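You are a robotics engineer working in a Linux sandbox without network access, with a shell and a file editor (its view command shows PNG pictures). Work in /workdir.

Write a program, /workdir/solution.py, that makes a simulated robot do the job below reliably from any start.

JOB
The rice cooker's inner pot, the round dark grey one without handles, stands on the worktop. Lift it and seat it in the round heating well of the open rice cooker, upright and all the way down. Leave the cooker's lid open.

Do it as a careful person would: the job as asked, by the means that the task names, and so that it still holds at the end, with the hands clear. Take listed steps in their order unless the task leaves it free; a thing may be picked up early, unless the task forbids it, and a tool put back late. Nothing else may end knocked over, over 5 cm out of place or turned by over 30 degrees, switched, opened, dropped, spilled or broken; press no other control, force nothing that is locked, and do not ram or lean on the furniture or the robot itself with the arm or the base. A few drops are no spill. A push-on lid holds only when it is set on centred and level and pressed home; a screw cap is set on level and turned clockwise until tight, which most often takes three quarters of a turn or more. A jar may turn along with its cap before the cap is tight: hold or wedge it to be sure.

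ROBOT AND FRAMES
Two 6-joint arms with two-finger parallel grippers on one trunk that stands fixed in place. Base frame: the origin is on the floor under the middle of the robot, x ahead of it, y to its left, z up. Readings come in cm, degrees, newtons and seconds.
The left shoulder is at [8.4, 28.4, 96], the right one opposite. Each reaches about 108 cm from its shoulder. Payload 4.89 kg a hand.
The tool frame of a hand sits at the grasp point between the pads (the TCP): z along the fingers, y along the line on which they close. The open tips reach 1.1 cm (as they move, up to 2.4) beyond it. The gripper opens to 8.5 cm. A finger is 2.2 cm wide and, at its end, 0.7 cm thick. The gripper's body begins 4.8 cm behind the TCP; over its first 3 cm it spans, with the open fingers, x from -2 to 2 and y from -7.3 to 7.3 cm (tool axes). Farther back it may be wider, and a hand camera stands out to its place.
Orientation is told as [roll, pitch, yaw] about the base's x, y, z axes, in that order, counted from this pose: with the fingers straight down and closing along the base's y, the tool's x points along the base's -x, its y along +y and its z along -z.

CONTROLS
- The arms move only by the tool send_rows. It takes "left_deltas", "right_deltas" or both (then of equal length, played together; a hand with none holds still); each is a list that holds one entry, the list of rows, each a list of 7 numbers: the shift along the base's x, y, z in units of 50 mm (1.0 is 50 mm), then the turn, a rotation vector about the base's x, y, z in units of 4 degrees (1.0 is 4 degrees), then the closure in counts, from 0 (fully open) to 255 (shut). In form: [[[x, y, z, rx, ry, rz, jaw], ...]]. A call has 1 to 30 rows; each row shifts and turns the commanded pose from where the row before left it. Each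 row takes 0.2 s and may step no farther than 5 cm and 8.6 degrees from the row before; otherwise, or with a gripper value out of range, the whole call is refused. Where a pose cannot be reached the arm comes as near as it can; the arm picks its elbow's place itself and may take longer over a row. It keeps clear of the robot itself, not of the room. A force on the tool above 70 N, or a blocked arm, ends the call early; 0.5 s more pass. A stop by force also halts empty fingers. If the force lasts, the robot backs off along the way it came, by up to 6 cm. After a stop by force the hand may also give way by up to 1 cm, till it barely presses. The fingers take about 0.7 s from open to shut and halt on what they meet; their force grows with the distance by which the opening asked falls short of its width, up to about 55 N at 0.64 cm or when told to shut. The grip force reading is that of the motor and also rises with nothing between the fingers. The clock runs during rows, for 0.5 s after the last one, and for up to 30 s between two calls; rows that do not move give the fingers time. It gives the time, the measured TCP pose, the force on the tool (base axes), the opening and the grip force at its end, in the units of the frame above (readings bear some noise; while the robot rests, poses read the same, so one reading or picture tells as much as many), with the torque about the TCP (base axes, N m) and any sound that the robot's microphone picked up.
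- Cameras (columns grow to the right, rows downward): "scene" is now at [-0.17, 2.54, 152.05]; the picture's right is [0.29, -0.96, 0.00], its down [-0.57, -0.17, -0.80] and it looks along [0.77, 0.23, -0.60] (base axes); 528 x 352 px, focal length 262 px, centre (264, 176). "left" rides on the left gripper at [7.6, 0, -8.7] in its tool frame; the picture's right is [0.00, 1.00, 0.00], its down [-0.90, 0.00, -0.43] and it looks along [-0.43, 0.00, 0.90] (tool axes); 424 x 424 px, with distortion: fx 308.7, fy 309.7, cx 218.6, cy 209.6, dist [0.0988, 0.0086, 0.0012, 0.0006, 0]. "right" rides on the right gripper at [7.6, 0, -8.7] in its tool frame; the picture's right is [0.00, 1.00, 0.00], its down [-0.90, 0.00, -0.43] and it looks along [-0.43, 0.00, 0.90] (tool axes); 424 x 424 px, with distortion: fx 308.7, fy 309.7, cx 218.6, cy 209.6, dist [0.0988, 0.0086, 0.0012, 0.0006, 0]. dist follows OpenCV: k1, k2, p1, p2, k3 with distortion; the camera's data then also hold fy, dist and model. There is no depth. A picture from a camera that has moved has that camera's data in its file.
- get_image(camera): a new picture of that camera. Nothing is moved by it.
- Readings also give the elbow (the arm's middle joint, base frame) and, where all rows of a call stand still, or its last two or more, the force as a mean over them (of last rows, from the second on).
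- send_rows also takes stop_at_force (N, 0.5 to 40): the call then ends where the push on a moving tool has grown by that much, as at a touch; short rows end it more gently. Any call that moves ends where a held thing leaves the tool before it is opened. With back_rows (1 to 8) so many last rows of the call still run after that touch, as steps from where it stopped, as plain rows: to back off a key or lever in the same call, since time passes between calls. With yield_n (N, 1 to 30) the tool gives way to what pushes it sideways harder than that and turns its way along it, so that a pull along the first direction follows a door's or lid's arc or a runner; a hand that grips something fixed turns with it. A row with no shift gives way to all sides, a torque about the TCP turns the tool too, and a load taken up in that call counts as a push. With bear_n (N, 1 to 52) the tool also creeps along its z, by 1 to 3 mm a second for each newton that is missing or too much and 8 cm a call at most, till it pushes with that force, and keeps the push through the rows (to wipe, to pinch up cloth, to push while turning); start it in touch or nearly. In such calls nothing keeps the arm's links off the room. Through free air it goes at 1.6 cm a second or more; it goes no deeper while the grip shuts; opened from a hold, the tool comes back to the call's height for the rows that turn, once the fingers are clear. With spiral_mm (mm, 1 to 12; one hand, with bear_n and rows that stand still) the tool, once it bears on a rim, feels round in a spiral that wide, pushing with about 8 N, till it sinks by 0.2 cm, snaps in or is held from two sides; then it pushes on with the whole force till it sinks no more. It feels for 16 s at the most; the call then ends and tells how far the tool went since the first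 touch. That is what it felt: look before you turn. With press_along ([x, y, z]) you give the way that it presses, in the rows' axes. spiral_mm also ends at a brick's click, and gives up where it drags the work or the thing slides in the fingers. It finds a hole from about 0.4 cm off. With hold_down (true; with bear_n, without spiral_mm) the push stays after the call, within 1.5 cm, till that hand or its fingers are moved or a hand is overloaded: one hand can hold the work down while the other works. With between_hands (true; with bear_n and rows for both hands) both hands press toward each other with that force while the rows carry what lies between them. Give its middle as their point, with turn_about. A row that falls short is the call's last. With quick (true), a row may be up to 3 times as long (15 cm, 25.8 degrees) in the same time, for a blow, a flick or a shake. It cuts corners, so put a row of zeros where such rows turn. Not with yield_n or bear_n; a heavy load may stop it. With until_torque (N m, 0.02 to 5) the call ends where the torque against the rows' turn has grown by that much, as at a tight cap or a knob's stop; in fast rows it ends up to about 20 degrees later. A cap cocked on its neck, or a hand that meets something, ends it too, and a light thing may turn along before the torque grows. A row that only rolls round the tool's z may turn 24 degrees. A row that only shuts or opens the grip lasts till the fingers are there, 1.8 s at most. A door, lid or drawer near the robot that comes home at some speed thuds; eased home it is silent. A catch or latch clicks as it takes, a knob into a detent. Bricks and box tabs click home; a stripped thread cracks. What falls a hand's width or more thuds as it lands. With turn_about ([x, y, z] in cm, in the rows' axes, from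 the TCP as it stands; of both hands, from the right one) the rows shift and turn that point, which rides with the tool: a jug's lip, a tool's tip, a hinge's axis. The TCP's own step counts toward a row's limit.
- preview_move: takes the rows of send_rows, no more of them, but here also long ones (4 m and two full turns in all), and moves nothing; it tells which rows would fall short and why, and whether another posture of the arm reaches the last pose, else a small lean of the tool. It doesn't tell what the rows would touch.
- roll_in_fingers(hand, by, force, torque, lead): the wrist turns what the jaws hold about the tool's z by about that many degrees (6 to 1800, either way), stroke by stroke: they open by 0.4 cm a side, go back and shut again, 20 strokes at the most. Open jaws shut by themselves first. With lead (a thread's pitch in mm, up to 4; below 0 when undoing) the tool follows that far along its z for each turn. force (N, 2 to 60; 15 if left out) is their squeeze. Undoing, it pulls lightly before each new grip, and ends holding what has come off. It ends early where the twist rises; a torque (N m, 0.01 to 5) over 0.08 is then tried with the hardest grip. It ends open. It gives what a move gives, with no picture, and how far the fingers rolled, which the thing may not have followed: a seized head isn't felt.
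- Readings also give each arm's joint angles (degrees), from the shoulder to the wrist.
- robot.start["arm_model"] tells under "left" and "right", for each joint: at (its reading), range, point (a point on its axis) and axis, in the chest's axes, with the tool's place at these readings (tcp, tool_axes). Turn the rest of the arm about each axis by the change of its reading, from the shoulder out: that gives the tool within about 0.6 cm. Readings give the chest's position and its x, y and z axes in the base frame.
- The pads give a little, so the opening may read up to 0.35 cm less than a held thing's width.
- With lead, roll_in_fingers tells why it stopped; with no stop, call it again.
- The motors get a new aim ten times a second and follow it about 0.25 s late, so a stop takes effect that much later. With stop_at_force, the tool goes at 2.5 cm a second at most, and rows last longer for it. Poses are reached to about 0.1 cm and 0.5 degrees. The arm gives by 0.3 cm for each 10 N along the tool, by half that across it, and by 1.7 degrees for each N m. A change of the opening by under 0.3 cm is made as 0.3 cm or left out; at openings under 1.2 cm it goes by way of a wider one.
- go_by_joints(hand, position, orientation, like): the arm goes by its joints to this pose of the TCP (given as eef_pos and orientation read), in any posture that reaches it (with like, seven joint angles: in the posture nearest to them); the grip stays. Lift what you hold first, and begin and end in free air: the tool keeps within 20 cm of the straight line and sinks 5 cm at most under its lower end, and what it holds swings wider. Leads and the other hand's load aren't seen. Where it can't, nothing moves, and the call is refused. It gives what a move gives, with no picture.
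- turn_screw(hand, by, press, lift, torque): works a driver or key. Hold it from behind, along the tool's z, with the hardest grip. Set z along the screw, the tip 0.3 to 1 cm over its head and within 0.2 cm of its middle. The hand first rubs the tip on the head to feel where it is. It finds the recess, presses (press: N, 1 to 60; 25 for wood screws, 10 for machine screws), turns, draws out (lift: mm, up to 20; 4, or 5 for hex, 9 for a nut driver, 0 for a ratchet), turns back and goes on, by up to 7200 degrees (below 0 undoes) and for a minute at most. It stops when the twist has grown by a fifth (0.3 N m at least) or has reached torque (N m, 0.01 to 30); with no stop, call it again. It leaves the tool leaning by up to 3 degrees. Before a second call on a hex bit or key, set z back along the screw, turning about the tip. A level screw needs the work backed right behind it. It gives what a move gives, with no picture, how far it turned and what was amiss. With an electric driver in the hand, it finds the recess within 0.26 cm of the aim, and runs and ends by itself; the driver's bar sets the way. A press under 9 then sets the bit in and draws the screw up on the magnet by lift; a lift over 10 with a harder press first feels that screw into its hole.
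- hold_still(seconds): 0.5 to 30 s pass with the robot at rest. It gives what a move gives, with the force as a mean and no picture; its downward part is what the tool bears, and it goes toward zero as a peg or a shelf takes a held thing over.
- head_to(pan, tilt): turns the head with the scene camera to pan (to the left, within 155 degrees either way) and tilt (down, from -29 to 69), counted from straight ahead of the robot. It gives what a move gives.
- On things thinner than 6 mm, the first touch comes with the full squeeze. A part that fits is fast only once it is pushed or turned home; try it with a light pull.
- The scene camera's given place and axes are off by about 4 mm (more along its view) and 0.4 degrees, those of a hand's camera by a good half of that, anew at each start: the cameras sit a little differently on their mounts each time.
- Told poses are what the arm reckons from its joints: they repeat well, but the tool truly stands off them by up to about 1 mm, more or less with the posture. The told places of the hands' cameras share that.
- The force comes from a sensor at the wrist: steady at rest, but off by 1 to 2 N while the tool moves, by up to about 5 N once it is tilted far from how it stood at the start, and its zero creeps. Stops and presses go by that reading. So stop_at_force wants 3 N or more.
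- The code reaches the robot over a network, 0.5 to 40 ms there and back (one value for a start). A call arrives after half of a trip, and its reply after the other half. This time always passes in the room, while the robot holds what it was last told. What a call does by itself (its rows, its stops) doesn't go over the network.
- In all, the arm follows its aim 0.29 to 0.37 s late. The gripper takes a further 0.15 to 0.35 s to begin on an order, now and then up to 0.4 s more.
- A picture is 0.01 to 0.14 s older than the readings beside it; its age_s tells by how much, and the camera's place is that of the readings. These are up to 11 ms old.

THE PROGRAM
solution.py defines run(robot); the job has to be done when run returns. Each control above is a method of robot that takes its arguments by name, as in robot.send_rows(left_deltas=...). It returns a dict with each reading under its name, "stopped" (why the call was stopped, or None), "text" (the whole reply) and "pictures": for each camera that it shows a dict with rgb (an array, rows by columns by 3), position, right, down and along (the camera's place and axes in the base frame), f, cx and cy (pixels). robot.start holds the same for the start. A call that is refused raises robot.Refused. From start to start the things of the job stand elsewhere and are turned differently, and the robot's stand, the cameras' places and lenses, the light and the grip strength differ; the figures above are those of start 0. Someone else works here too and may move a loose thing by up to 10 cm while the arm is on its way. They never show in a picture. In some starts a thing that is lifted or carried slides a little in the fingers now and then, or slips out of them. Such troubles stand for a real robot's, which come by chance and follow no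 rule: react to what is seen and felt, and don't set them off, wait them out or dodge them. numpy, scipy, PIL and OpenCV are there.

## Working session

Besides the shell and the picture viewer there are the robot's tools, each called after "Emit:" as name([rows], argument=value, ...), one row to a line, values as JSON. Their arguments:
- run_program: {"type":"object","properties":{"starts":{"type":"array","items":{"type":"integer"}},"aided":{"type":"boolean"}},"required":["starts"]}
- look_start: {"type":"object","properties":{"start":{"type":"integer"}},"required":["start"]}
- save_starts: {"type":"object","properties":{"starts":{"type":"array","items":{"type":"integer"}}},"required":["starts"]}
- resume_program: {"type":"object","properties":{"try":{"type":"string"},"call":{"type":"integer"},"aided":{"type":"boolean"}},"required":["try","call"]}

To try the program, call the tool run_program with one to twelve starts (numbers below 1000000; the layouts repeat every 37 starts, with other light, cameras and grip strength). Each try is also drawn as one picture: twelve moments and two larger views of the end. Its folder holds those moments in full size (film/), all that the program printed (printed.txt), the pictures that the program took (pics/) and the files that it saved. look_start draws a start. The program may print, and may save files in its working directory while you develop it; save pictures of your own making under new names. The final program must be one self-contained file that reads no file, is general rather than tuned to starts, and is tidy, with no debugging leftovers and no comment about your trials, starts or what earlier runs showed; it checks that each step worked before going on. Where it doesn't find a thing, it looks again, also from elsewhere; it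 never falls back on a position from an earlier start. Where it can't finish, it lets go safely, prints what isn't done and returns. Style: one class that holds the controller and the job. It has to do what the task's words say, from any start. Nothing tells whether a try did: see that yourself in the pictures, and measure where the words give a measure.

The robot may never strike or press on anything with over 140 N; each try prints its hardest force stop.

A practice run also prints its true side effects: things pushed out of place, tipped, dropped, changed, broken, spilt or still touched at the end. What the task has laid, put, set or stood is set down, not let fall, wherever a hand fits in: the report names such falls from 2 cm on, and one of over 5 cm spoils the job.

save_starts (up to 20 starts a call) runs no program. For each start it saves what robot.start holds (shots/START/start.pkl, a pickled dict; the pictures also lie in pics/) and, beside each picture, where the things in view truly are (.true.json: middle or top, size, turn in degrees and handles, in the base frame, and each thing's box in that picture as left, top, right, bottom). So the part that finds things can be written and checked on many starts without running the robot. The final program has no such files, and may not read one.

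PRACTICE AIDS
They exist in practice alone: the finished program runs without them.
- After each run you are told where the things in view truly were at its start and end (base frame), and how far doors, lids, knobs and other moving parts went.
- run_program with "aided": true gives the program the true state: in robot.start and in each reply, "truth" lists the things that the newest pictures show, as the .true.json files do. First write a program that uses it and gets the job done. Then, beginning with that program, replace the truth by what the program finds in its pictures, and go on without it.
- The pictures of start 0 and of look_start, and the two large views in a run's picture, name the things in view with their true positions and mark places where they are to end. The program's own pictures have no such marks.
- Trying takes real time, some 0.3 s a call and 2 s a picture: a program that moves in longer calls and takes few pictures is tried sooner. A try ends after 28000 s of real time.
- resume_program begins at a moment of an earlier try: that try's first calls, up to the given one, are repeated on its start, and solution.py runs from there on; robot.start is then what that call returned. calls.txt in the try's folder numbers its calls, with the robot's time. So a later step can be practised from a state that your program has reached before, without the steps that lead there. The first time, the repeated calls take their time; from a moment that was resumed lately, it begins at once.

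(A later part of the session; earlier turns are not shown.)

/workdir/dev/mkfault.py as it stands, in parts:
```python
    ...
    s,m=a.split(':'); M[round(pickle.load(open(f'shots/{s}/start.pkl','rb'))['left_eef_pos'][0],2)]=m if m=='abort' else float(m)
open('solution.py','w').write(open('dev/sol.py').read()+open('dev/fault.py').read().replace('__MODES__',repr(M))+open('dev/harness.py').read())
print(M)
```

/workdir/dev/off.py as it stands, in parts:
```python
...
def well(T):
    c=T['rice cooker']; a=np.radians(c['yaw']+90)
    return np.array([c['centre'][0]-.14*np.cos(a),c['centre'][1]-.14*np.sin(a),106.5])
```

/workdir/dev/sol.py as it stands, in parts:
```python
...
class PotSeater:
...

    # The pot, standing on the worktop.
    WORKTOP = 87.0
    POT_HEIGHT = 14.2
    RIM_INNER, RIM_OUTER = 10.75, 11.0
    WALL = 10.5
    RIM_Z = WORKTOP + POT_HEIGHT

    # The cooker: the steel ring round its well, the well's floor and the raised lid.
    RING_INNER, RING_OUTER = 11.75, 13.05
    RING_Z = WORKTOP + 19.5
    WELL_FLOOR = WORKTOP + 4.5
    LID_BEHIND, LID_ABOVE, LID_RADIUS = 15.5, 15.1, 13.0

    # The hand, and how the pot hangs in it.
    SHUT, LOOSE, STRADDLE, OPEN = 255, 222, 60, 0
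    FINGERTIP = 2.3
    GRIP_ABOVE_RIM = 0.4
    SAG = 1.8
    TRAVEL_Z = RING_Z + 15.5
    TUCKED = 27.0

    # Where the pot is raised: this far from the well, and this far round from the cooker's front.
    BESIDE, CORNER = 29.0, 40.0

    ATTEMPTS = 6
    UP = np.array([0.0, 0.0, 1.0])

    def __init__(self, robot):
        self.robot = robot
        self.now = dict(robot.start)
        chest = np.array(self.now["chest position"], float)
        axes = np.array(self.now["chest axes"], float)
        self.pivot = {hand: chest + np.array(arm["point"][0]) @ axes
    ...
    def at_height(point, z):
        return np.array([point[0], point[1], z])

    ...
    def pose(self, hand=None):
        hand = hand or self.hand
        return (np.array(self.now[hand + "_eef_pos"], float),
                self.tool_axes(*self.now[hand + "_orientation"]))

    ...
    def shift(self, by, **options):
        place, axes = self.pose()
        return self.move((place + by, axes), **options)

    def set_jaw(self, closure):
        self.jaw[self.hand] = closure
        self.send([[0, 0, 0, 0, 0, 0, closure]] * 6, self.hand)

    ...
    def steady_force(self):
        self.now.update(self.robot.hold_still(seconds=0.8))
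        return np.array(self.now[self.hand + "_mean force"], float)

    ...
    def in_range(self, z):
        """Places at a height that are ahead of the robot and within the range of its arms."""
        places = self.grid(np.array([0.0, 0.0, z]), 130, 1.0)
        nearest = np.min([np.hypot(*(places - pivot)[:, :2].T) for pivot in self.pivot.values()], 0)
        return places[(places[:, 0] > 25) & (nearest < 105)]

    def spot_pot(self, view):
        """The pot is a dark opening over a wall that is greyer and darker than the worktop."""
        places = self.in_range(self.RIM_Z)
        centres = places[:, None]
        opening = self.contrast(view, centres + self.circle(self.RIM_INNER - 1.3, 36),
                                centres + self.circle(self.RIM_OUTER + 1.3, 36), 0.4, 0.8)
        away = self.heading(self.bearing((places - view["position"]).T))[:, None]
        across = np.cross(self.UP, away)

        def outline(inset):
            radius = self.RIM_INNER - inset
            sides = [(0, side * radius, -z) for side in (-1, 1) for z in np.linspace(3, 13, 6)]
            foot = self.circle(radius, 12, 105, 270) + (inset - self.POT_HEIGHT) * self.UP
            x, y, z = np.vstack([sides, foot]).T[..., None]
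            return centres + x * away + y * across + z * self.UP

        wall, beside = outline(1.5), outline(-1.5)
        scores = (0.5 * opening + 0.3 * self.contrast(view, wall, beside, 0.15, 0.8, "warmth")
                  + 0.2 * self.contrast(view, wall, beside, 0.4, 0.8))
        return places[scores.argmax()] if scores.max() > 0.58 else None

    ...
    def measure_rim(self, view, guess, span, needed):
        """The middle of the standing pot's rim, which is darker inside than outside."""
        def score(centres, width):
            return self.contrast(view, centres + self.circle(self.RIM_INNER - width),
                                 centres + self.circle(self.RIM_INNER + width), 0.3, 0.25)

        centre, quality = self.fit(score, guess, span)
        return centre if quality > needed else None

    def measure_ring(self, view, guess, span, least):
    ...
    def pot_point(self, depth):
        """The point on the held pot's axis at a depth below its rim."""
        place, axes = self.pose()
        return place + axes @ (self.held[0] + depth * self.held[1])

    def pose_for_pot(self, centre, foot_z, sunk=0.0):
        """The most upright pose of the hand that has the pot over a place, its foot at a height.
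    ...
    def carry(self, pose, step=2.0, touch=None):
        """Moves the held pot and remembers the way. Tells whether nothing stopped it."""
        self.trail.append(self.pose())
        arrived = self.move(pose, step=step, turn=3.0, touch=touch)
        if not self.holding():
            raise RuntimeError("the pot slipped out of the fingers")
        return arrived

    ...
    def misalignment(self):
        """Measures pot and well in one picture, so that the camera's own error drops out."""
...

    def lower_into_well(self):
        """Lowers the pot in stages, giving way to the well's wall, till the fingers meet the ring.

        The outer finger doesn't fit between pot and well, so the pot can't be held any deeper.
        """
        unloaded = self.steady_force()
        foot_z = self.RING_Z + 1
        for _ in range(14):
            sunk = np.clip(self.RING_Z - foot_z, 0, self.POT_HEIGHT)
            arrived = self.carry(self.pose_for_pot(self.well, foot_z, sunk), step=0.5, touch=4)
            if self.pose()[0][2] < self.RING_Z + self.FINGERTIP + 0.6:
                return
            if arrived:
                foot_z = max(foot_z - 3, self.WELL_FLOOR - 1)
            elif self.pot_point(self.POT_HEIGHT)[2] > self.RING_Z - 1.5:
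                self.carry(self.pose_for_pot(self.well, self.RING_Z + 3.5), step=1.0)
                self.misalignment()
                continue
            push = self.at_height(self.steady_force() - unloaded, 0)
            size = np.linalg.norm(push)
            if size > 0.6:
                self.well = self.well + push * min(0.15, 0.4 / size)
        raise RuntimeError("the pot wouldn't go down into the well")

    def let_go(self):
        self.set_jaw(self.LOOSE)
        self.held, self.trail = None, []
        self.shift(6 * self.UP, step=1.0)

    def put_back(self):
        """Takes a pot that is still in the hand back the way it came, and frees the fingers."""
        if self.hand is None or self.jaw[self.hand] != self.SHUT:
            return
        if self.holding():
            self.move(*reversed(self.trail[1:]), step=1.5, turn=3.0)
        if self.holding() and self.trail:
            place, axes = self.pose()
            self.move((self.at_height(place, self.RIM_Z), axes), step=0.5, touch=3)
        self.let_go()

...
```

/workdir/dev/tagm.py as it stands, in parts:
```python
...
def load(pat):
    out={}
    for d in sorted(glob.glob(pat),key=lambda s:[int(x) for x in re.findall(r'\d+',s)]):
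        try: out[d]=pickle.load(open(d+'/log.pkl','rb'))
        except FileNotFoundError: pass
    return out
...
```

```bash
cd /workdir && cp dev/sol.py dev/sol_v2.py && python3 - <<'E'
s=open('dev/sol.py').read()
def rep(a,b):
    global s
    assert s.count(a)==1,a
    s=s.replace(a,b)
rep("SHUT, LOOSE, STRADDLE, OPEN = 255, 222, 60, 0","SHUT, STRADDLE, OPEN = 255, 60, 0")
rep("""    SAG = 1.8
""","""    SAG = 1.8
    RELEASE_Z = RING_Z + FINGERTIP + 0.4
""")
rep("""the steel ring round its well, the well's floor and the raised lid.""","""the steel ring round its well, and the raised lid.""")
rep("""    WELL_FLOOR = WORKTOP + 4.5
""","")
rep("ATTEMPTS = 6","ATTEMPTS = 10")
i=s.index("    def lower_into_well(self"); j=s.index("    def put_back")
s=s[:i]+'''    def lower_into_well(self):
        """Lowers the pot in stages, giving way to the well's wall, till the fingers are just above the ring.

        Any deeper, the outer finger would jam between pot and well.
        """
        unloaded = self.steady_force()
        foot_z = self.RING_Z + 1
        for _ in range(14):
            sunk = np.clip(self.RING_Z - foot_z, 0, self.POT_HEIGHT)
            place, axes = self.pose_for_pot(self.well, foot_z, sunk)
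            place[2] = max(place[2], self.RELEASE_Z)
            arrived = self.carry((place, axes), step=0.5, touch=4)
            if self.pose()[0][2] < self.RELEASE_Z + 0.3:
                return
            if arrived:
                foot_z -= 3
            elif self.pot_point(self.POT_HEIGHT)[2] > self.RING_Z - 1.5:
                self.carry(self.pose_for_pot(self.well, self.RING_Z + 3.5), step=1.0)
                self.misalignment()
                continue
            push = self.at_height(self.steady_force() - unloaded, 0)
            size = np.linalg.norm(push)
            if size > 0.6:
                self.well = self.well + push * min(0.15, 0.4 / size)
        raise RuntimeError("the pot wouldn't go down into the well")

    def let_go(self):
        """Opens the fingers and draws them up, and opens them fully if anything holds them back."""
        self.set_jaw(self.STRADDLE)
        self.held, self.trail = None, []
        if not self.shift(4 * self.UP, step=0.5, touch=4):
            self.set_jaw(self.OPEN)

'''+s[j:]
rep("""        places = self.in_range(self.RIM_Z)
        centres = places[:, None]
""","""        places = self.in_range(self.RIM_Z)
        places = places[self.clear_of_cooker(places)]
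        centres = places[:, None]
""")
rep("""    def spot_pot(self, view):""","""    def clear_of_cooker(self, places):
        \"\"\"Whether the pot has room to stand there.\"\"\"
        return np.linalg.norm((places - self.well)[..., :2], axis=-1) > self.RING_INNER + self.RIM_INNER

    def spot_pot(self, view):""")
rep("""        return centre if quality > needed else None
""","""        return centre if quality > needed and self.clear_of_cooker(centre) else None
""")
open('dev/sol.py','w').write(s)
E
cat dev/sol.py dev/harness.py > solution.py; python3 -c "import ast;ast.parse(open('solution.py').read())"; awk 'length>110' dev/sol.py
```

```text
(no output)
```

Emit:
run_program(starts=[67,104,78,85,74,75,76,77,79,80,81,82])

```text
start 67: the program ran to its end; ended at 78 s after 62 calls; force stops 0; side effects: none; picture: runs/018_start67/film.png
truly, at the start (base frame, cm): rice cooker pot middle [71.2, 10.8, 94.1], turned 152.0 degrees; rice cooker cook key middle [72.8, 43.3, 100.7], slid to -0.0 (shut 0.0, open 0.3); rice cooker stop key middle [76.4, 39.8, 100.7], slid to -0.0 (shut 0.0, open 0.3)
truly, at the end (base frame, cm): rice cooker pot middle [85.2, 52.0, 98.6], turned 173.0 degrees; rice cooker well top [85.0, 52.0, 91.5], turned -45.0 degrees; rice cooker cook key middle [72.8, 43.3, 100.7], slid to -0.0 (shut 0.0, open 0.3)
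truly, parts that move: rice cooker cook key slides from 0 (shut) to 3 (open) mm: -0 at the start, -0 to -0 on the way, -0 at the end; rice cooker stop key slides from 0 (shut) to 3 (open) mm: -0 at the start, -0 to -0 on the way, -0 at the end; rice cooker lid turns from 0 (shut) to 92 (open) degrees: 91.5 at the start, 91.5 to 91.5 on the way, 91.5 at the end
Done: the pot is seated in the well and the lid is open.

start 104: the program ran to its end; ended at 76 s after 59 calls; force stops 0; side effects: none; picture: runs/018_start104/film.png
truly, at the start (base frame, cm): rice cooker pot middle [71.2, 10.8, 94.1], turned 152.0 degrees; rice cooker cook key middle [72.8, 43.3, 100.7], slid to -0.0 (shut 0.0, open 0.3); rice cooker stop key middle [76.4, 39.8, 100.7], slid to -0.0 (shut 0.0, open 0.3); rice cooker middle [85.1, 52.1, 97.0], turned -45.0 degrees
truly, at the end (base frame, cm): rice cooker pot middle [84.9, 52.0, 98.6], turned 179.0 degrees; rice cooker well top [85.0, 52.0, 91.5], turned -45.0 degrees; rice cooker cook key middle [72.8, 43.4, 100.7], slid to -0.0 (shut 0.0, open 0.3)
truly, parts that move: rice cooker cook key slides from 0 (shut) to 3 (open) mm: -0 at the start, -0 to -0 on the way, -0 at the end; rice cooker stop key slides from 0 (shut) to 3 (open) mm: -0 at the start, -0 to -0 on the way, -0 at the end; rice cooker lid turns from 0 (shut) to 92 (open) degrees: 91.5 at the start, 91.5 to 91.5 on the way, 91.5 at the end
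Done: the pot is seated in the well and the lid is open.

start 78: the program ran to its end; ended at 269 s after 276 calls; force stops 0; side effects: none; picture: runs/018_start78/film.png
truly, at the start (base frame, cm): rice cooker pot middle [51.1, -53.9, 94.1], turned 41.0 degrees; rice cooker stop key middle [78.6, -36.4, 100.7], slid to -0.0 (shut 0.0, open 0.3); rice cooker cook key middle [78.6, -31.4, 100.7], slid to -0.0 (shut 0.0, open 0.3)
truly, at the end (base frame, cm): rice cooker pot middle [93.2, -34.0, 98.6], turned 50.0 degrees
truly, parts that move: rice cooker stop key slides from 0 (shut) to 3 (open) mm: -0 at the start, -0 to -0 on the way, -0 at the end; rice cooker cook key slides from 0 (shut) to 3 (open) mm: -0 at the start, -0 to -0 on the way, -0 at the end; rice cooker lid turns from 0 (shut) to 92 (open) degrees: 91.5 at the start, 91.5 to 91.8 on the way, 91.8 at the end
Setback: the well wasn't seen under the pot
  stop 169 put_back t 141.1 stopped in row 4 (right hand): the force on the tool changed by as muc
Setback: the pot slipped out of the fingers
  stop 211 <genexpr> t 193.2 stopped in row 5 (right hand): the held thing left the tool; the comma
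Setback: the pot slipped out of the fingers
Done: the pot is seated in the well and the lid is open.

start 85: the program ran to its end; ended at 76 s after 61 calls; force stops 0; side effects: none; picture: runs/018_start85/film.png
truly, at the start (base frame, cm): rice cooker pot middle [75.8, 6.3, 94.1], turned 1.0 degrees; rice cooker middle [90.1, 42.1, 97.0], turned -45.0 degrees; rice cooker lid middle [101.1, 53.0, 121.6], turned to 91.5 degrees (shut 0.0, open 92.0)
truly, at the end (base frame, cm): rice cooker pot middle [89.8, 42.0, 98.6], turned 22.0 degrees; rice cooker well top [90.0, 42.0, 91.5], turned -45.0 degrees
truly, parts that move: rice cooker lid turns from 0 (shut) to 92 (open) degrees: 91.5 at the start, 91.5 to 91.6 on the way, 91.6 at the end; rice cooker cook key slides from 0 (shut) to 3 (open) mm: -0 at the start, -0 to -0 on the way, -0 at the end; rice cooker stop key slides from 0 (shut) to 3 (open) mm: -0 at the start, -0 to -0 on the way, -0 at the end
Done: the pot is seated in the well and the lid is open.

start 74: the program ran to its end; ended at 74 s after 56 calls; force stops 0; side effects: none; picture: runs/018_start74/film.png
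truly, at the start (base frame, cm): rice cooker pot middle [72.2, -4.9, 94.1], turned -136.0 degrees; rice cooker cook key middle [72.8, 38.3, 100.7], slid to -0.0 (shut 0.0, open 0.3); rice cooker stop key middle [76.4, 34.8, 100.7], slid to -0.0 (shut 0.0, open 0.3); rice cooker middle [85.1, 47.1, 97.0], turned -45.0 degrees; rice cooker lid middle [96.1, 58.0, 121.6], turned to 91.5 degrees (shut 0.0, open 92.0)
truly, at the end (base frame, cm): rice cooker pot middle [84.6, 47.1, 98.6], turned -102.0 degrees; rice cooker well top [85.0, 47.0, 91.5], turned -45.0 degrees; rice cooker cook key middle [72.8, 38.4, 100.7], slid to -0.0 (shut 0.0, open 0.3)
truly, parts that move: rice cooker cook key slides from 0 (shut) to 3 (open) mm: -0 at the start, -0 to -0 on the way, -0 at the end; rice cooker stop key slides from 0 (shut) to 3 (open) mm: -0 at the start, -0 to -0 on the way, -0 at the end; rice cooker lid turns from 0 (shut) to 92 (open) degrees: 91.5 at the start, 91.5 to 91.5 on the way, 91.5 at the end
Done: the pot is seated in the well and the lid is open.

start 75: the program ran to its end; ended at 74 s after 59 calls; force stops 0; side effects: none; picture: runs/018_start75/film.png
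truly, at the start (base frame, cm): rice cooker pot middle [75.7, 8.2, 94.1], turned -88.0 degrees; rice cooker cook key middle [72.8, 38.3, 100.7], slid to -0.0 (shut 0.0, open 0.3); rice cooker stop key middle [76.4, 34.8, 100.7], slid to -0.0 (shut 0.0, open 0.3)
truly, at the end (base frame, cm): rice cooker pot middle [85.2, 47.1, 98.6], turned -57.0 degrees; rice cooker well top [85.0, 47.0, 91.5], turned -45.0 degrees; rice cooker cook key middle [72.8, 38.3, 100.7], slid to -0.0 (shut 0.0, open 0.3)
truly, parts that move: rice cooker cook key slides from 0 (shut) to 3 (open) mm: -0 at the start, -0 to -0 on the way, -0 at the end; rice cooker stop key slides from 0 (shut) to 3 (open) mm: -0 at the start, -0 to -0 on the way, -0 at the end; rice cooker lid turns from 0 (shut) to 92 (open) degrees: 91.5 at the start, 91.5 to 91.6 on the way, 91.6 at the end
Done: the pot is seated in the well and the lid is open.

start 76: the program ran to its end; ended at 86 s after 68 calls; force stops 0; side effects: none; picture: runs/018_start76/film.png
truly, at the start (base frame, cm): rice cooker pot middle [71.0, 0.5, 94.1], turned -144.0 degrees; rice cooker cook key middle [72.8, 38.3, 100.7], slid to -0.0 (shut 0.0, open 0.3); rice cooker stop key middle [76.4, 34.8, 100.7], slid to -0.0 (shut 0.0, open 0.3); rice cooker middle [85.1, 47.1, 97.0], turned -45.0 degrees; rice cooker lid middle [96.1, 58.0, 121.6], turned to 91.5 degrees (shut 0.0, open 92.0)
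truly, at the end (base frame, cm): rice cooker pot middle [84.6, 47.0, 98.6], turned -102.0 degrees; rice cooker well top [85.0, 47.0, 91.5], turned -45.0 degrees; rice cooker cook key middle [72.8, 38.3, 100.7], slid to -0.0 (shut 0.0, open 0.3)
truly, parts that move: rice cooker cook key slides from 0 (shut) to 3 (open) mm: -0 at the start, -0 to -0 on the way, -0 at the end; rice cooker stop key slides from 0 (shut) to 3 (open) mm: -0 at the start, -0 to -0 on the way, -0 at the end; rice cooker lid turns from 0 (shut) to 92 (open) degrees: 91.5 at the start, 91.5 to 91.5 on the way, 91.5 at the end
Done: the pot is seated in the well and the lid is open.

start 77: the program ran to its end; ended at 98 s after 75 calls; force stops 0; side effects: none; picture: runs/018_start77/film.png
truly, at the start (base frame, cm): rice cooker pot middle [70.5, -4.0, 94.1], turned -116.0 degrees; rice cooker cook key middle [72.8, 43.3, 100.7], slid to -0.0 (shut 0.0, open 0.3); rice cooker stop key middle [76.4, 39.8, 100.7], slid to -0.0 (shut 0.0, open 0.3); rice cooker middle [85.1, 52.1, 97.0], turned -45.0 degrees
truly, at the end (base frame, cm): rice cooker pot middle [84.9, 52.1, 98.6], turned -69.0 degrees; rice cooker well top [85.0, 52.0, 91.5], turned -45.0 degrees; rice cooker cook key middle [72.8, 43.3, 100.7], slid to -0.0 (shut 0.0, open 0.3)
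truly, parts that move: rice cooker cook key slides from 0 (shut) to 3 (open) mm: -0 at the start, -0 to -0 on the way, -0 at the end; rice cooker stop key slides from 0 (shut) to 3 (open) mm: -0 at the start, -0 to -0 on the way, -0 at the end; rice cooker lid turns from 0 (shut) to 92 (open) degrees: 91.5 at the start, 91.5 to 91.5 on the way, 91.5 at the end
  stop 22 bring_over_well t 25.7 stopped in row 4 (left hand): the held thing left the tool; the comman
Setback: the pot slipped out of the fingers
Done: the pot is seated in the well and the lid is open.

start 79: the program ran to its end; ended at 72 s after 56 calls; force stops 0; side effects: none; picture: runs/018_start79/film.png
truly, at the start (base frame, cm): rice cooker pot middle [71.3, 15.0, 94.1], turned 38.0 degrees; rice cooker cook key middle [72.8, 43.3, 100.7], slid to -0.0 (shut 0.0, open 0.3); rice cooker stop key middle [76.4, 39.8, 100.7], slid to -0.0 (shut 0.0, open 0.3)
truly, at the end (base frame, cm): rice cooker pot middle [85.0, 52.0, 98.6], turned 61.0 degrees; rice cooker well top [85.0, 52.0, 91.5], turned -45.0 degrees; rice cooker cook key middle [72.8, 43.4, 100.7], slid to -0.0 (shut 0.0, open 0.3)
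truly, parts that move: rice cooker cook key slides from 0 (shut) to 3 (open) mm: -0 at the start, -0 to -0 on the way, -0 at the end; rice cooker stop key slides from 0 (shut) to 3 (open) mm: -0 at the start, -0 to -0 on the way, -0 at the end; rice cooker lid turns from 0 (shut) to 92 (open) degrees: 91.5 at the start, 91.5 to 91.5 on the way, 91.5 at the end
Done: the pot is seated in the well and the lid is open.

start 80: the program ran to its end; ended at 85 s after 67 calls; force stops 0; side effects: none; picture: runs/018_start80/film.png
truly, at the start (base frame, cm): rice cooker pot middle [70.0, 0.5, 94.1], turned -9.0 degrees; rice cooker cook key middle [72.8, 38.3, 100.7], slid to -0.0 (shut 0.0, open 0.3); rice cooker middle [85.1, 47.1, 97.0], turned -45.0 degrees; rice cooker lid middle [96.1, 58.0, 121.6], turned to 91.5 degrees (shut 0.0, open 92.0)
truly, at the end (base frame, cm): rice cooker pot middle [84.7, 47.1, 98.6], turned 18.0 degrees; rice cooker well top [85.0, 47.0, 91.5], turned -45.0 degrees; rice cooker cook key middle [72.8, 38.3, 100.7], slid to -0.0 (shut 0.0, open 0.3)
truly, parts that move: rice cooker cook key slides from 0 (shut) to 3 (open) mm: -0 at the start, -0 to -0 on the way, -0 at the end; rice cooker lid turns from 0 (shut) to 92 (open) degrees: 91.5 at the start, 91.5 to 91.5 on the way, 91.5 at the end; rice cooker stop key slides from 0 (shut) to 3 (open) mm: -0 at the start, -0 to -0 on the way, -0 at the end
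Done: the pot is seated in the well and the lid is open.

start 81: the program ran to its end; ended at 136 s after 108 calls; force stops 0; side effects: none; picture: runs/018_start81/film.png
truly, at the start (base frame, cm): rice cooker pot middle [72.3, 6.3, 94.1], turned -167.0 degrees; rice cooker cook key middle [72.8, 38.3, 100.7], slid to -0.0 (shut 0.0, open 0.3); rice cooker middle [85.1, 47.1, 97.0], turned -45.0 degrees
truly, at the end (base frame, cm): rice cooker pot middle [84.8, 46.9, 98.6], turned -161.0 degrees; rice cooker well top [85.0, 47.0, 91.5], turned -45.0 degrees; rice cooker cook key middle [72.8, 38.3, 100.7], slid to -0.0 (shut 0.0, open 0.3)
truly, parts that move: rice cooker cook key slides from 0 (shut) to 3 (open) mm: -0 at the start, -0 to -0 on the way, -0 at the end; rice cooker lid turns from 0 (shut) to 92 (open) degrees: 91.5 at the start, 91.5 to 91.5 on the way, 91.5 at the end; rice cooker stop key slides from 0 (shut) to 3 (open) mm: -0 at the start, -0 to -0 on the way, -0 at the end
  stop 36 <genexpr> t 40.1 stopped in row 5 (left hand): the held thing left the tool; the comman
Setback: the pot slipped out of the fingers
  stop 55 bring_over_well t 64.9 stopped in row 4 (left hand): the held thing left the tool; the comman
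Setback: the pot slipped out of the fingers
Done: the pot is seated in the well and the lid is open.

start 82: the program ran to its end; ended at 144 s after 109 calls; force stops 0; side effects: none; picture: runs/018_start82/film.png
truly, at the start (base frame, cm): rice cooker pot middle [72.7, 1.2, 94.1], turned -164.0 degrees; rice cooker cook key middle [72.8, 38.3, 100.7], slid to -0.0 (shut 0.0, open 0.3); rice cooker stop key middle [76.4, 34.8, 100.7], slid to -0.0 (shut 0.0, open 0.3); rice cooker middle [85.1, 47.1, 97.0], turned -45.0 degrees; rice cooker lid middle [96.1, 58.0, 121.6], turned to 91.5 degrees (shut 0.0, open 92.0)
truly, at the end (base frame, cm): rice cooker pot middle [84.6, 47.0, 98.6], turned -132.0 degrees; rice cooker well top [85.0, 47.0, 91.5], turned -45.0 degrees; rice cooker cook key middle [72.8, 38.4, 100.7], slid to -0.0 (shut 0.0, open 0.3)
truly, parts that move: rice cooker cook key slides from 0 (shut) to 3 (open) mm: -0 at the start, -0 to -0 on the way, -0 at the end; rice cooker stop key slides from 0 (shut) to 3 (open) mm: -0 at the start, -0 to -0 on the way, -0 at the end; rice cooker lid turns from 0 (shut) to 92 (open) degrees: 91.5 at the start, 91.5 to 91.6 on the way, 91.6 at the end
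  stop 29 bring_over_well t 35.8 stopped in row 4 (left hand): the force on the tool changed by as much
Setback: the pot met something on its way over the cooker
  stop 30 put_back t 38.2 stopped in row 10 (left hand): the held thing left the tool; the comma
  stop 54 bring_over_well t 68.0 stopped in row 4 (left hand): the held thing left the tool; the comman
Setback: the pot slipped out of the fingers
Done: the pot is seated in the well and the lid is open.
```

```bash
cd /workdir && cat > dev/log.py <<'E'
import pickle,numpy as np,sys
d=sys.argv[1]; A,B=int(sys.argv[2]),int(sys.argv[3]); h=sys.argv[4] if len(sys.argv)>4 else 'left'
n=0
for e in pickle.load(open(d+'/log.pkl','rb')):
    n=e.get('n',n)
    if not A<=n<=B: continue
    if e['kind']=='note': print('      ',e['name'],e['caller'],np.round(e['result'][0],2) if e['name']=='fit' else e['result'], round(float(e['result'][1]),2) if e['name']=='fit' else ''); continue
    if e['kind']=='preview_move': continue
    if 'pic' in e: print(e['n'],'PIC',e['cam']); continue
    r=e['read']; print(e['n'],[x for x in e['stack'] if x not in('send','move','carry','shift')][0][:12],r['t'],r[h+'_eef_pos'],r[h+'_orientation'],'F',r[h+'_wrist_force'],'T',r[h+'_ft_torque'],'gap',r[h+'_finger_gap'],str(r['stopped'] or '')[11:55])
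E
python3 dev/log.py runs/018_start82 19 34; echo; python3 dev/log.py runs/018_start78 18 172 right | cut -c1-190
```

```text
19 PIC left
       fit measure_rim [ 72.92   1.4  101.2 ] 0.97
20 set_jaw 25.2 [63.91, 6.8, 101.64] [0.3, -0.1, -121.1] F [-0.1, 0.5, 0.2] T [-0.07, -0.21, 0.06] gap 0.29 
21 PIC left
       fit measure_hold [-0.28 10.49  0.73] 1.0
22 bring_over_w 26.7 [63.96, 6.85, 105.57] [-0.4, -0.2, -121.3] F [-0.3, 0.3, -4.2] T [0.16, 0.24, -0.01] gap 0.29 
24 <genexpr> 29.3 [72.8, 21.52, 105.95] [0.5, -0.2, -107.3] F [-0.1, -0.4, -3.7] T [0.17, 0.29, -0.01] gap 0.32 
26 bring_over_w 32.1 [72.8, 21.53, 124.81] [-0.1, 0.1, -107.3] F [0.0, 0.1, -3.4] T [0.11, 0.31, -0.01] gap 0.32 
27 PIC left
       fit measure_hold [-0.08 10.45  0.73] 0.99
29 bring_over_w 35.8 [73.35, 27.82, 125.14] [0.6, 0.1, -102.3] F [0.3, -0.4, -0.6] T [0.02, 0.03, -0.09] gap 0.29 row 4 (left hand): the force on the tool cha
30 put_back 38.2 [72.83, 21.56, 118.43] [-0.5, -0.3, -107.0] F [0.1, 0.4, -0.5] T [-0.06, -0.01, 0.0] gap 0.0 row 10 (left hand): the held thing left the 
31 set_jaw 41.0 [72.82, 21.57, 118.42] [-0.5, -0.3, -107.0] F [-0.4, -0.1, 0.1] T [0.01, -0.06, 0.01] gap 6.53 
32 let_go 43.3 [72.83, 21.52, 122.44] [-0.5, -0.3, -107.0] F [0.1, 0.1, -0.8] T [-0.01, 0.01, -0.01] gap 6.53 
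34 view_from_ab 47.2 [73.96, 46.52, 121.99] [-0.1, 0.1, 3.9] F [0.1, 0.2, 0.0] T [-0.01, 0.0, -0.01] gap 8.53 

19 straddle_wal 19.5 [41.21, -51.26, 101.66] [0.2, 0.0, -104.9] F [0.4, 0.0, 0.6] T [0.0, 0.05, 0.01] gap 6.51 
20 PIC right
       fit measure_rim [ 51.2 -54.  101.2] 0.99
21 set_jaw 22.6 [41.17, -51.26, 101.66] [0.4, 0.0, -105.1] F [-0.7, -0.6, 0.3] T [-0.04, -0.07, -0.13] gap 0.45 
22 PIC right
       fit measure_hold [-1.68 10.57  0.73] 0.98
23 bring_over_w 24.0 [41.11, -51.25, 105.65] [-0.4, 0.0, -104.9] F [0.0, 0.0, -4.0] T [0.12, 0.33, -0.01] gap 0.45 
25 <genexpr> 26.6 [59.94, -47.34, 105.96] [0.4, -0.3, -97.1] F [-0.3, -0.1, -3.4] T [0.09, 0.29, 0.0] gap 0.28 
27 bring_over_w 29.2 [59.99, -47.42, 124.96] [0.2, 0.0, -97.6] F [-0.1, -0.4, -3.5] T [0.16, 0.32, 0.0] gap 0.28 
28 PIC right
       fit measure_hold [-1.96 10.53  0.73] 0.98
33 bring_over_w 40.6 [81.57, -32.82, 124.39] [5.7, 0.4, -84.5] F [-0.4, -0.7, -2.8] T [0.09, 0.33, 0.0] gap 0.32 
34 PIC right
       fit measure_hold [-1.92 10.45  0.73] 1.0
       fit measure_ring [ 93.6 -33.8 106.5] 0.74
       misalignment bring_over_well 0.5349277513312626 
35 steady_force 41.9 [81.61, -32.78, 124.4] [5.9, -0.1, -84.5] F [-0.2, -0.2, -3.1] T [0.02, 0.35, 0.01] gap 0.32 
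39 lower_into_w 44.4 [82.46, -32.91, 122.24] [4.0, 0.1, -84.5] F [-0.5, -0.5, -2.8] T [0.05, 0.32, 0.01] gap 0.32 
40 steady_force 45.7 [82.49, -32.91, 122.23] [4.0, 0.1, -84.5] F [-0.6, 0.0, -3.1] T [-0.01, 0.29, 0.01] gap 0.32 
43 lower_into_w 47.8 [82.84, -32.96, 119.91] [2.8, 0.1, -85.0] F [-0.7, -0.4, -2.6] T [-0.03, 0.28, -0.05] gap 0.28 row 7 (right hand): the force on the tool ch
48 lower_into_w 49.6 [81.94, -32.94, 124.44] [5.3, 0.0, -84.5] F [0.2, 0.2, -3.1] T [-0.02, 0.42, -0.01] gap 0.32 
49 PIC right
       fit measure_hold [-1.84 10.45  0.73] 1.0
       fit measure_ring [ 93.64 -33.76 106.5 ] 0.77
       misalignment lower_into_well 0.24353930446746153 
52 lower_into_w 52.5 [82.91, -32.94, 119.88] [3.0, -0.4, -84.9] F [0.1, -1.0, -2.7] T [-0.05, 0.37, -0.09] gap 0.28 row 11 (right hand): the force on the tool c
58 lower_into_w 54.4 [81.56, -32.98, 124.51] [7.4, 0.6, -84.3] F [-0.2, 0.1, -3.6] T [-0.01, 0.38, 0.0] gap 0.32 
59 PIC right
       fit measure_hold [-1.88 10.45  0.73] 1.0
       fit measure_ring [ 93.6 -33.8 106.5] 0.77
       misalignment lower_into_well 0.2781562471492738 
62 lower_into_w 57.5 [82.76, -32.91, 119.93] [3.2, -0.3, -84.5] F [0.2, -0.8, -3.1] T [0.01, 0.36, -0.05] gap 0.28 row 12 (right hand): the force on the tool c
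68 lower_into_w 59.3 [81.54, -33.09, 124.5] [7.2, 0.2, -84.5] F [-0.2, -0.7, -3.3] T [0.08, 0.38, 0.02] gap 0.32 
69 PIC right
       fit measure_hold [-1.88 10.45  0.73] 1.0
       fit measure_ring [ 93.64 -33.8  106.5 ] 0.76
       misalignment lower_into_well 0.17926699906945612 
72 lower_into_w 62.4 [82.73, -32.92, 119.91] [3.2, 0.0, -84.8] F [-0.1, -0.4, -2.2] T [-0.07, 0.31, -0.08] gap 0.28 row 12 (right hand): the force on the tool c
78 lower_into_w 64.0 [81.52, -32.95, 124.53] [7.2, -0.2, -84.7] F [-0.1, 0.0, -3.4] T [0.02, 0.37, 0.0] gap 0.32 
79 PIC right
       fit measure_hold [-1.84 10.45  0.73] 1.0
       fit measure_ring [ 93.6 -33.8 106.5] 0.77
       misalignment lower_into_well 0.16735497820918832 
82 lower_into_w 67.1 [82.75, -32.99, 119.79] [3.1, -0.1, -84.7] F [-1.1, -1.2, -1.9] T [-0.05, 0.35, -0.08] gap 0.28 row 12 (right hand): the force on the tool c
87 lower_into_w 68.8 [81.99, -32.99, 124.55] [5.7, 0.4, -84.5] F [-0.2, 0.2, -3.4] T [-0.04, 0.37, -0.01] gap 0.32 
88 PIC right
       fit measure_hold [-1.88 10.45  0.73] 1.0
       fit measure_ring [ 93.6 -33.8 106.5] 0.77
       misalignment lower_into_well 0.14088964704435092 
91 lower_into_w 71.9 [82.82, -32.99, 119.91] [2.8, -0.1, -84.7] F [-0.2, -1.6, -3.0] T [0.01, 0.2, -0.14] gap 0.28 row 12 (right hand): the force on the tool c
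96 lower_into_w 73.5 [81.91, -32.82, 124.51] [5.4, 0.0, -84.6] F [0.1, 0.1, -2.8] T [-0.01, 0.42, -0.01] gap 0.32 
97 PIC right
       fit measure_hold [-1.88 10.45  0.73] 1.0
       fit measure_ring [ 93.6 -33.8 106.5] 0.77
       misalignment lower_into_well 0.26403884577066 
100 lower_into_w 76.7 [82.84, -33.03, 119.78] [2.8, -0.1, -85.0] F [-0.8, -1.3, -2.6] T [-0.01, 0.33, -0.07] gap 0.28 row 12 (right hand): the force on the tool c
105 lower_into_w 78.4 [81.95, -32.93, 124.46] [5.6, 0.0, -84.3] F [0.1, 0.0, -3.1] T [0.01, 0.4, -0.01] gap 0.32 
106 PIC right
       fit measure_hold [-1.84 10.45  0.73] 1.0
       fit measure_ring [ 93.6  -33.76 106.5 ] 0.76
       misalignment lower_into_well 0.17041185346895013 
109 lower_into_w 81.3 [82.86, -32.98, 119.85] [2.7, 0.1, -84.9] F [-0.5, -1.4, -2.6] T [-0.03, 0.31, -0.1] gap 0.28 row 11 (right hand): the force on the tool c
114 lower_into_w 83.2 [81.94, -32.99, 124.55] [5.5, -0.1, -84.3] F [0.2, -0.2, -3.2] T [0.03, 0.43, 0.01] gap 0.32 
115 PIC right
       fit measure_hold [-1.88 10.45  0.73] 1.0
       fit measure_ring [ 93.6  -33.76 106.5 ] 0.76
       misalignment lower_into_well 0.13437516975513275 
118 lower_into_w 86.3 [82.72, -32.92, 119.79] [2.8, -0.1, -85.2] F [-0.6, -1.4, -2.3] T [-0.09, 0.27, -0.15] gap 0.28 row 12 (right hand): the force on the tool c
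123 lower_into_w 88.1 [82.02, -32.92, 124.49] [5.6, 0.0, -83.9] F [-0.1, 0.0, -3.9] T [0.01, 0.36, 0.0] gap 0.32 
124 PIC right
       fit measure_hold [-1.84 10.45  0.73] 1.0
       fit measure_ring [ 93.6  -33.76 106.5 ] 0.77
       misalignment lower_into_well 0.22592148291608824 
127 lower_into_w 91.3 [82.85, -32.98, 119.87] [2.8, 0.1, -84.9] F [-1.0, -1.9, -2.3] T [-0.02, 0.32, -0.1] gap 0.28 row 12 (right hand): the force on the tool c
132 lower_into_w 93.1 [81.91, -33.02, 124.43] [5.4, -0.1, -84.6] F [-0.1, -0.2, -3.0] T [0.03, 0.4, -0.01] gap 0.32 
133 PIC right
       fit measure_hold [-1.84 10.45  0.73] 1.0
       fit measure_ring [ 93.6 -33.8 106.5] 0.78
       misalignment lower_into_well 0.19637872871793716 
136 lower_into_w 96.0 [82.84, -32.94, 119.9] [3.0, -0.1, -84.7] F [-0.7, -1.7, -2.3] T [-0.07, 0.3, -0.13] gap 0.28 row 11 (right hand): the force on the tool c
142 lower_into_w 97.7 [81.56, -33.06, 124.45] [7.5, 0.0, -84.5] F [-0.2, 0.3, -2.9] T [-0.05, 0.41, -0.04] gap 0.32 
143 PIC right
       fit measure_hold [-1.84 10.45  0.73] 1.0
       fit measure_ring [ 93.56 -33.8  106.5 ] 0.77
       misalignment lower_into_well 0.04682913884351003 
146 lower_into_w 100.9 [82.64, -33.01, 119.77] [2.9, 0.3, -85.0] F [-0.3, -1.0, -2.5] T [-0.01, 0.35, -0.09] gap 0.28 row 12 (right hand): the force on the tool c
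152 lower_into_w 102.5 [81.47, -33.08, 124.56] [7.3, -0.1, -84.3] F [-0.3, -0.1, -2.9] T [0.0, 0.38, -0.01] gap 0.32 
153 PIC right
       fit measure_hold [-1.84 10.45  0.73] 1.0
       fit measure_ring [ 93.6  -33.76 106.5 ] 0.77
       misalignment lower_into_well 0.17954878331222313 
156 lower_into_w 105.2 [82.52, -33.07, 120.72] [3.9, -0.3, -84.9] F [0.5, -2.0, -2.4] T [-0.01, 0.1, -0.18] gap 0.32 row 11 (right hand): the force on the tool c
162 lower_into_w 106.7 [81.51, -32.94, 124.46] [7.1, 0.3, -84.4] F [-0.1, -0.1, -3.2] T [-0.01, 0.32, 0.0] gap 0.38 
163 PIC right
       fit measure_hold [-1.36 10.49  0.73] 0.99
       fit measure_ring [ 93.32 -33.76 106.5 ] 0.27
164 put_back 113.4 [81.93, -32.9, 124.4] [5.8, 0.0, -83.7] F [-0.4, 0.0, -2.9] T [-0.01, 0.3, -0.01] gap 0.38 
165 put_back 120.0 [82.39, -33.04, 122.23] [4.2, -0.3, -84.8] F [0.3, -1.1, -2.6] T [-0.07, 0.2, -0.11] gap 0.32 
166 put_back 126.6 [82.19, -33.02, 122.67] [5.0, -0.1, -84.7] F [-2.2, -4.0, 52.4] T [0.3, 0.16, 0.0] gap 0.35 
167 put_back 134.0 [59.98, -47.41, 124.82] [0.2, -0.1, -97.7] F [0.4, 0.0, -3.2] T [0.03, 0.24, 0.0] gap 0.45 
168 put_back 139.8 [41.09, -51.16, 105.65] [-0.4, -0.2, -104.7] F [1.0, 0.9, -1.5] T [-0.1, 0.17, 0.05] gap 0.28 
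169 put_back 141.1 [41.04, -51.17, 104.85] [-0.5, -0.8, -104.8] F [0.7, -0.2, -1.9] T [-0.08, 0.08, 0.05] gap 0.28 row 4 (right hand): the force on the tool ch
170 set_jaw 143.5 [41.07, -51.1, 104.93] [-0.4, -0.3, -104.8] F [-0.1, -0.2, -0.4] T [0.02, -0.02, 0.01] gap 6.54 
171 let_go 145.7 [41.08, -51.16, 108.88] [-0.4, -0.3, -104.8] F [0.7, 0.1, -0.3] T [-0.02, 0.11, -0.01] gap 6.54 
```

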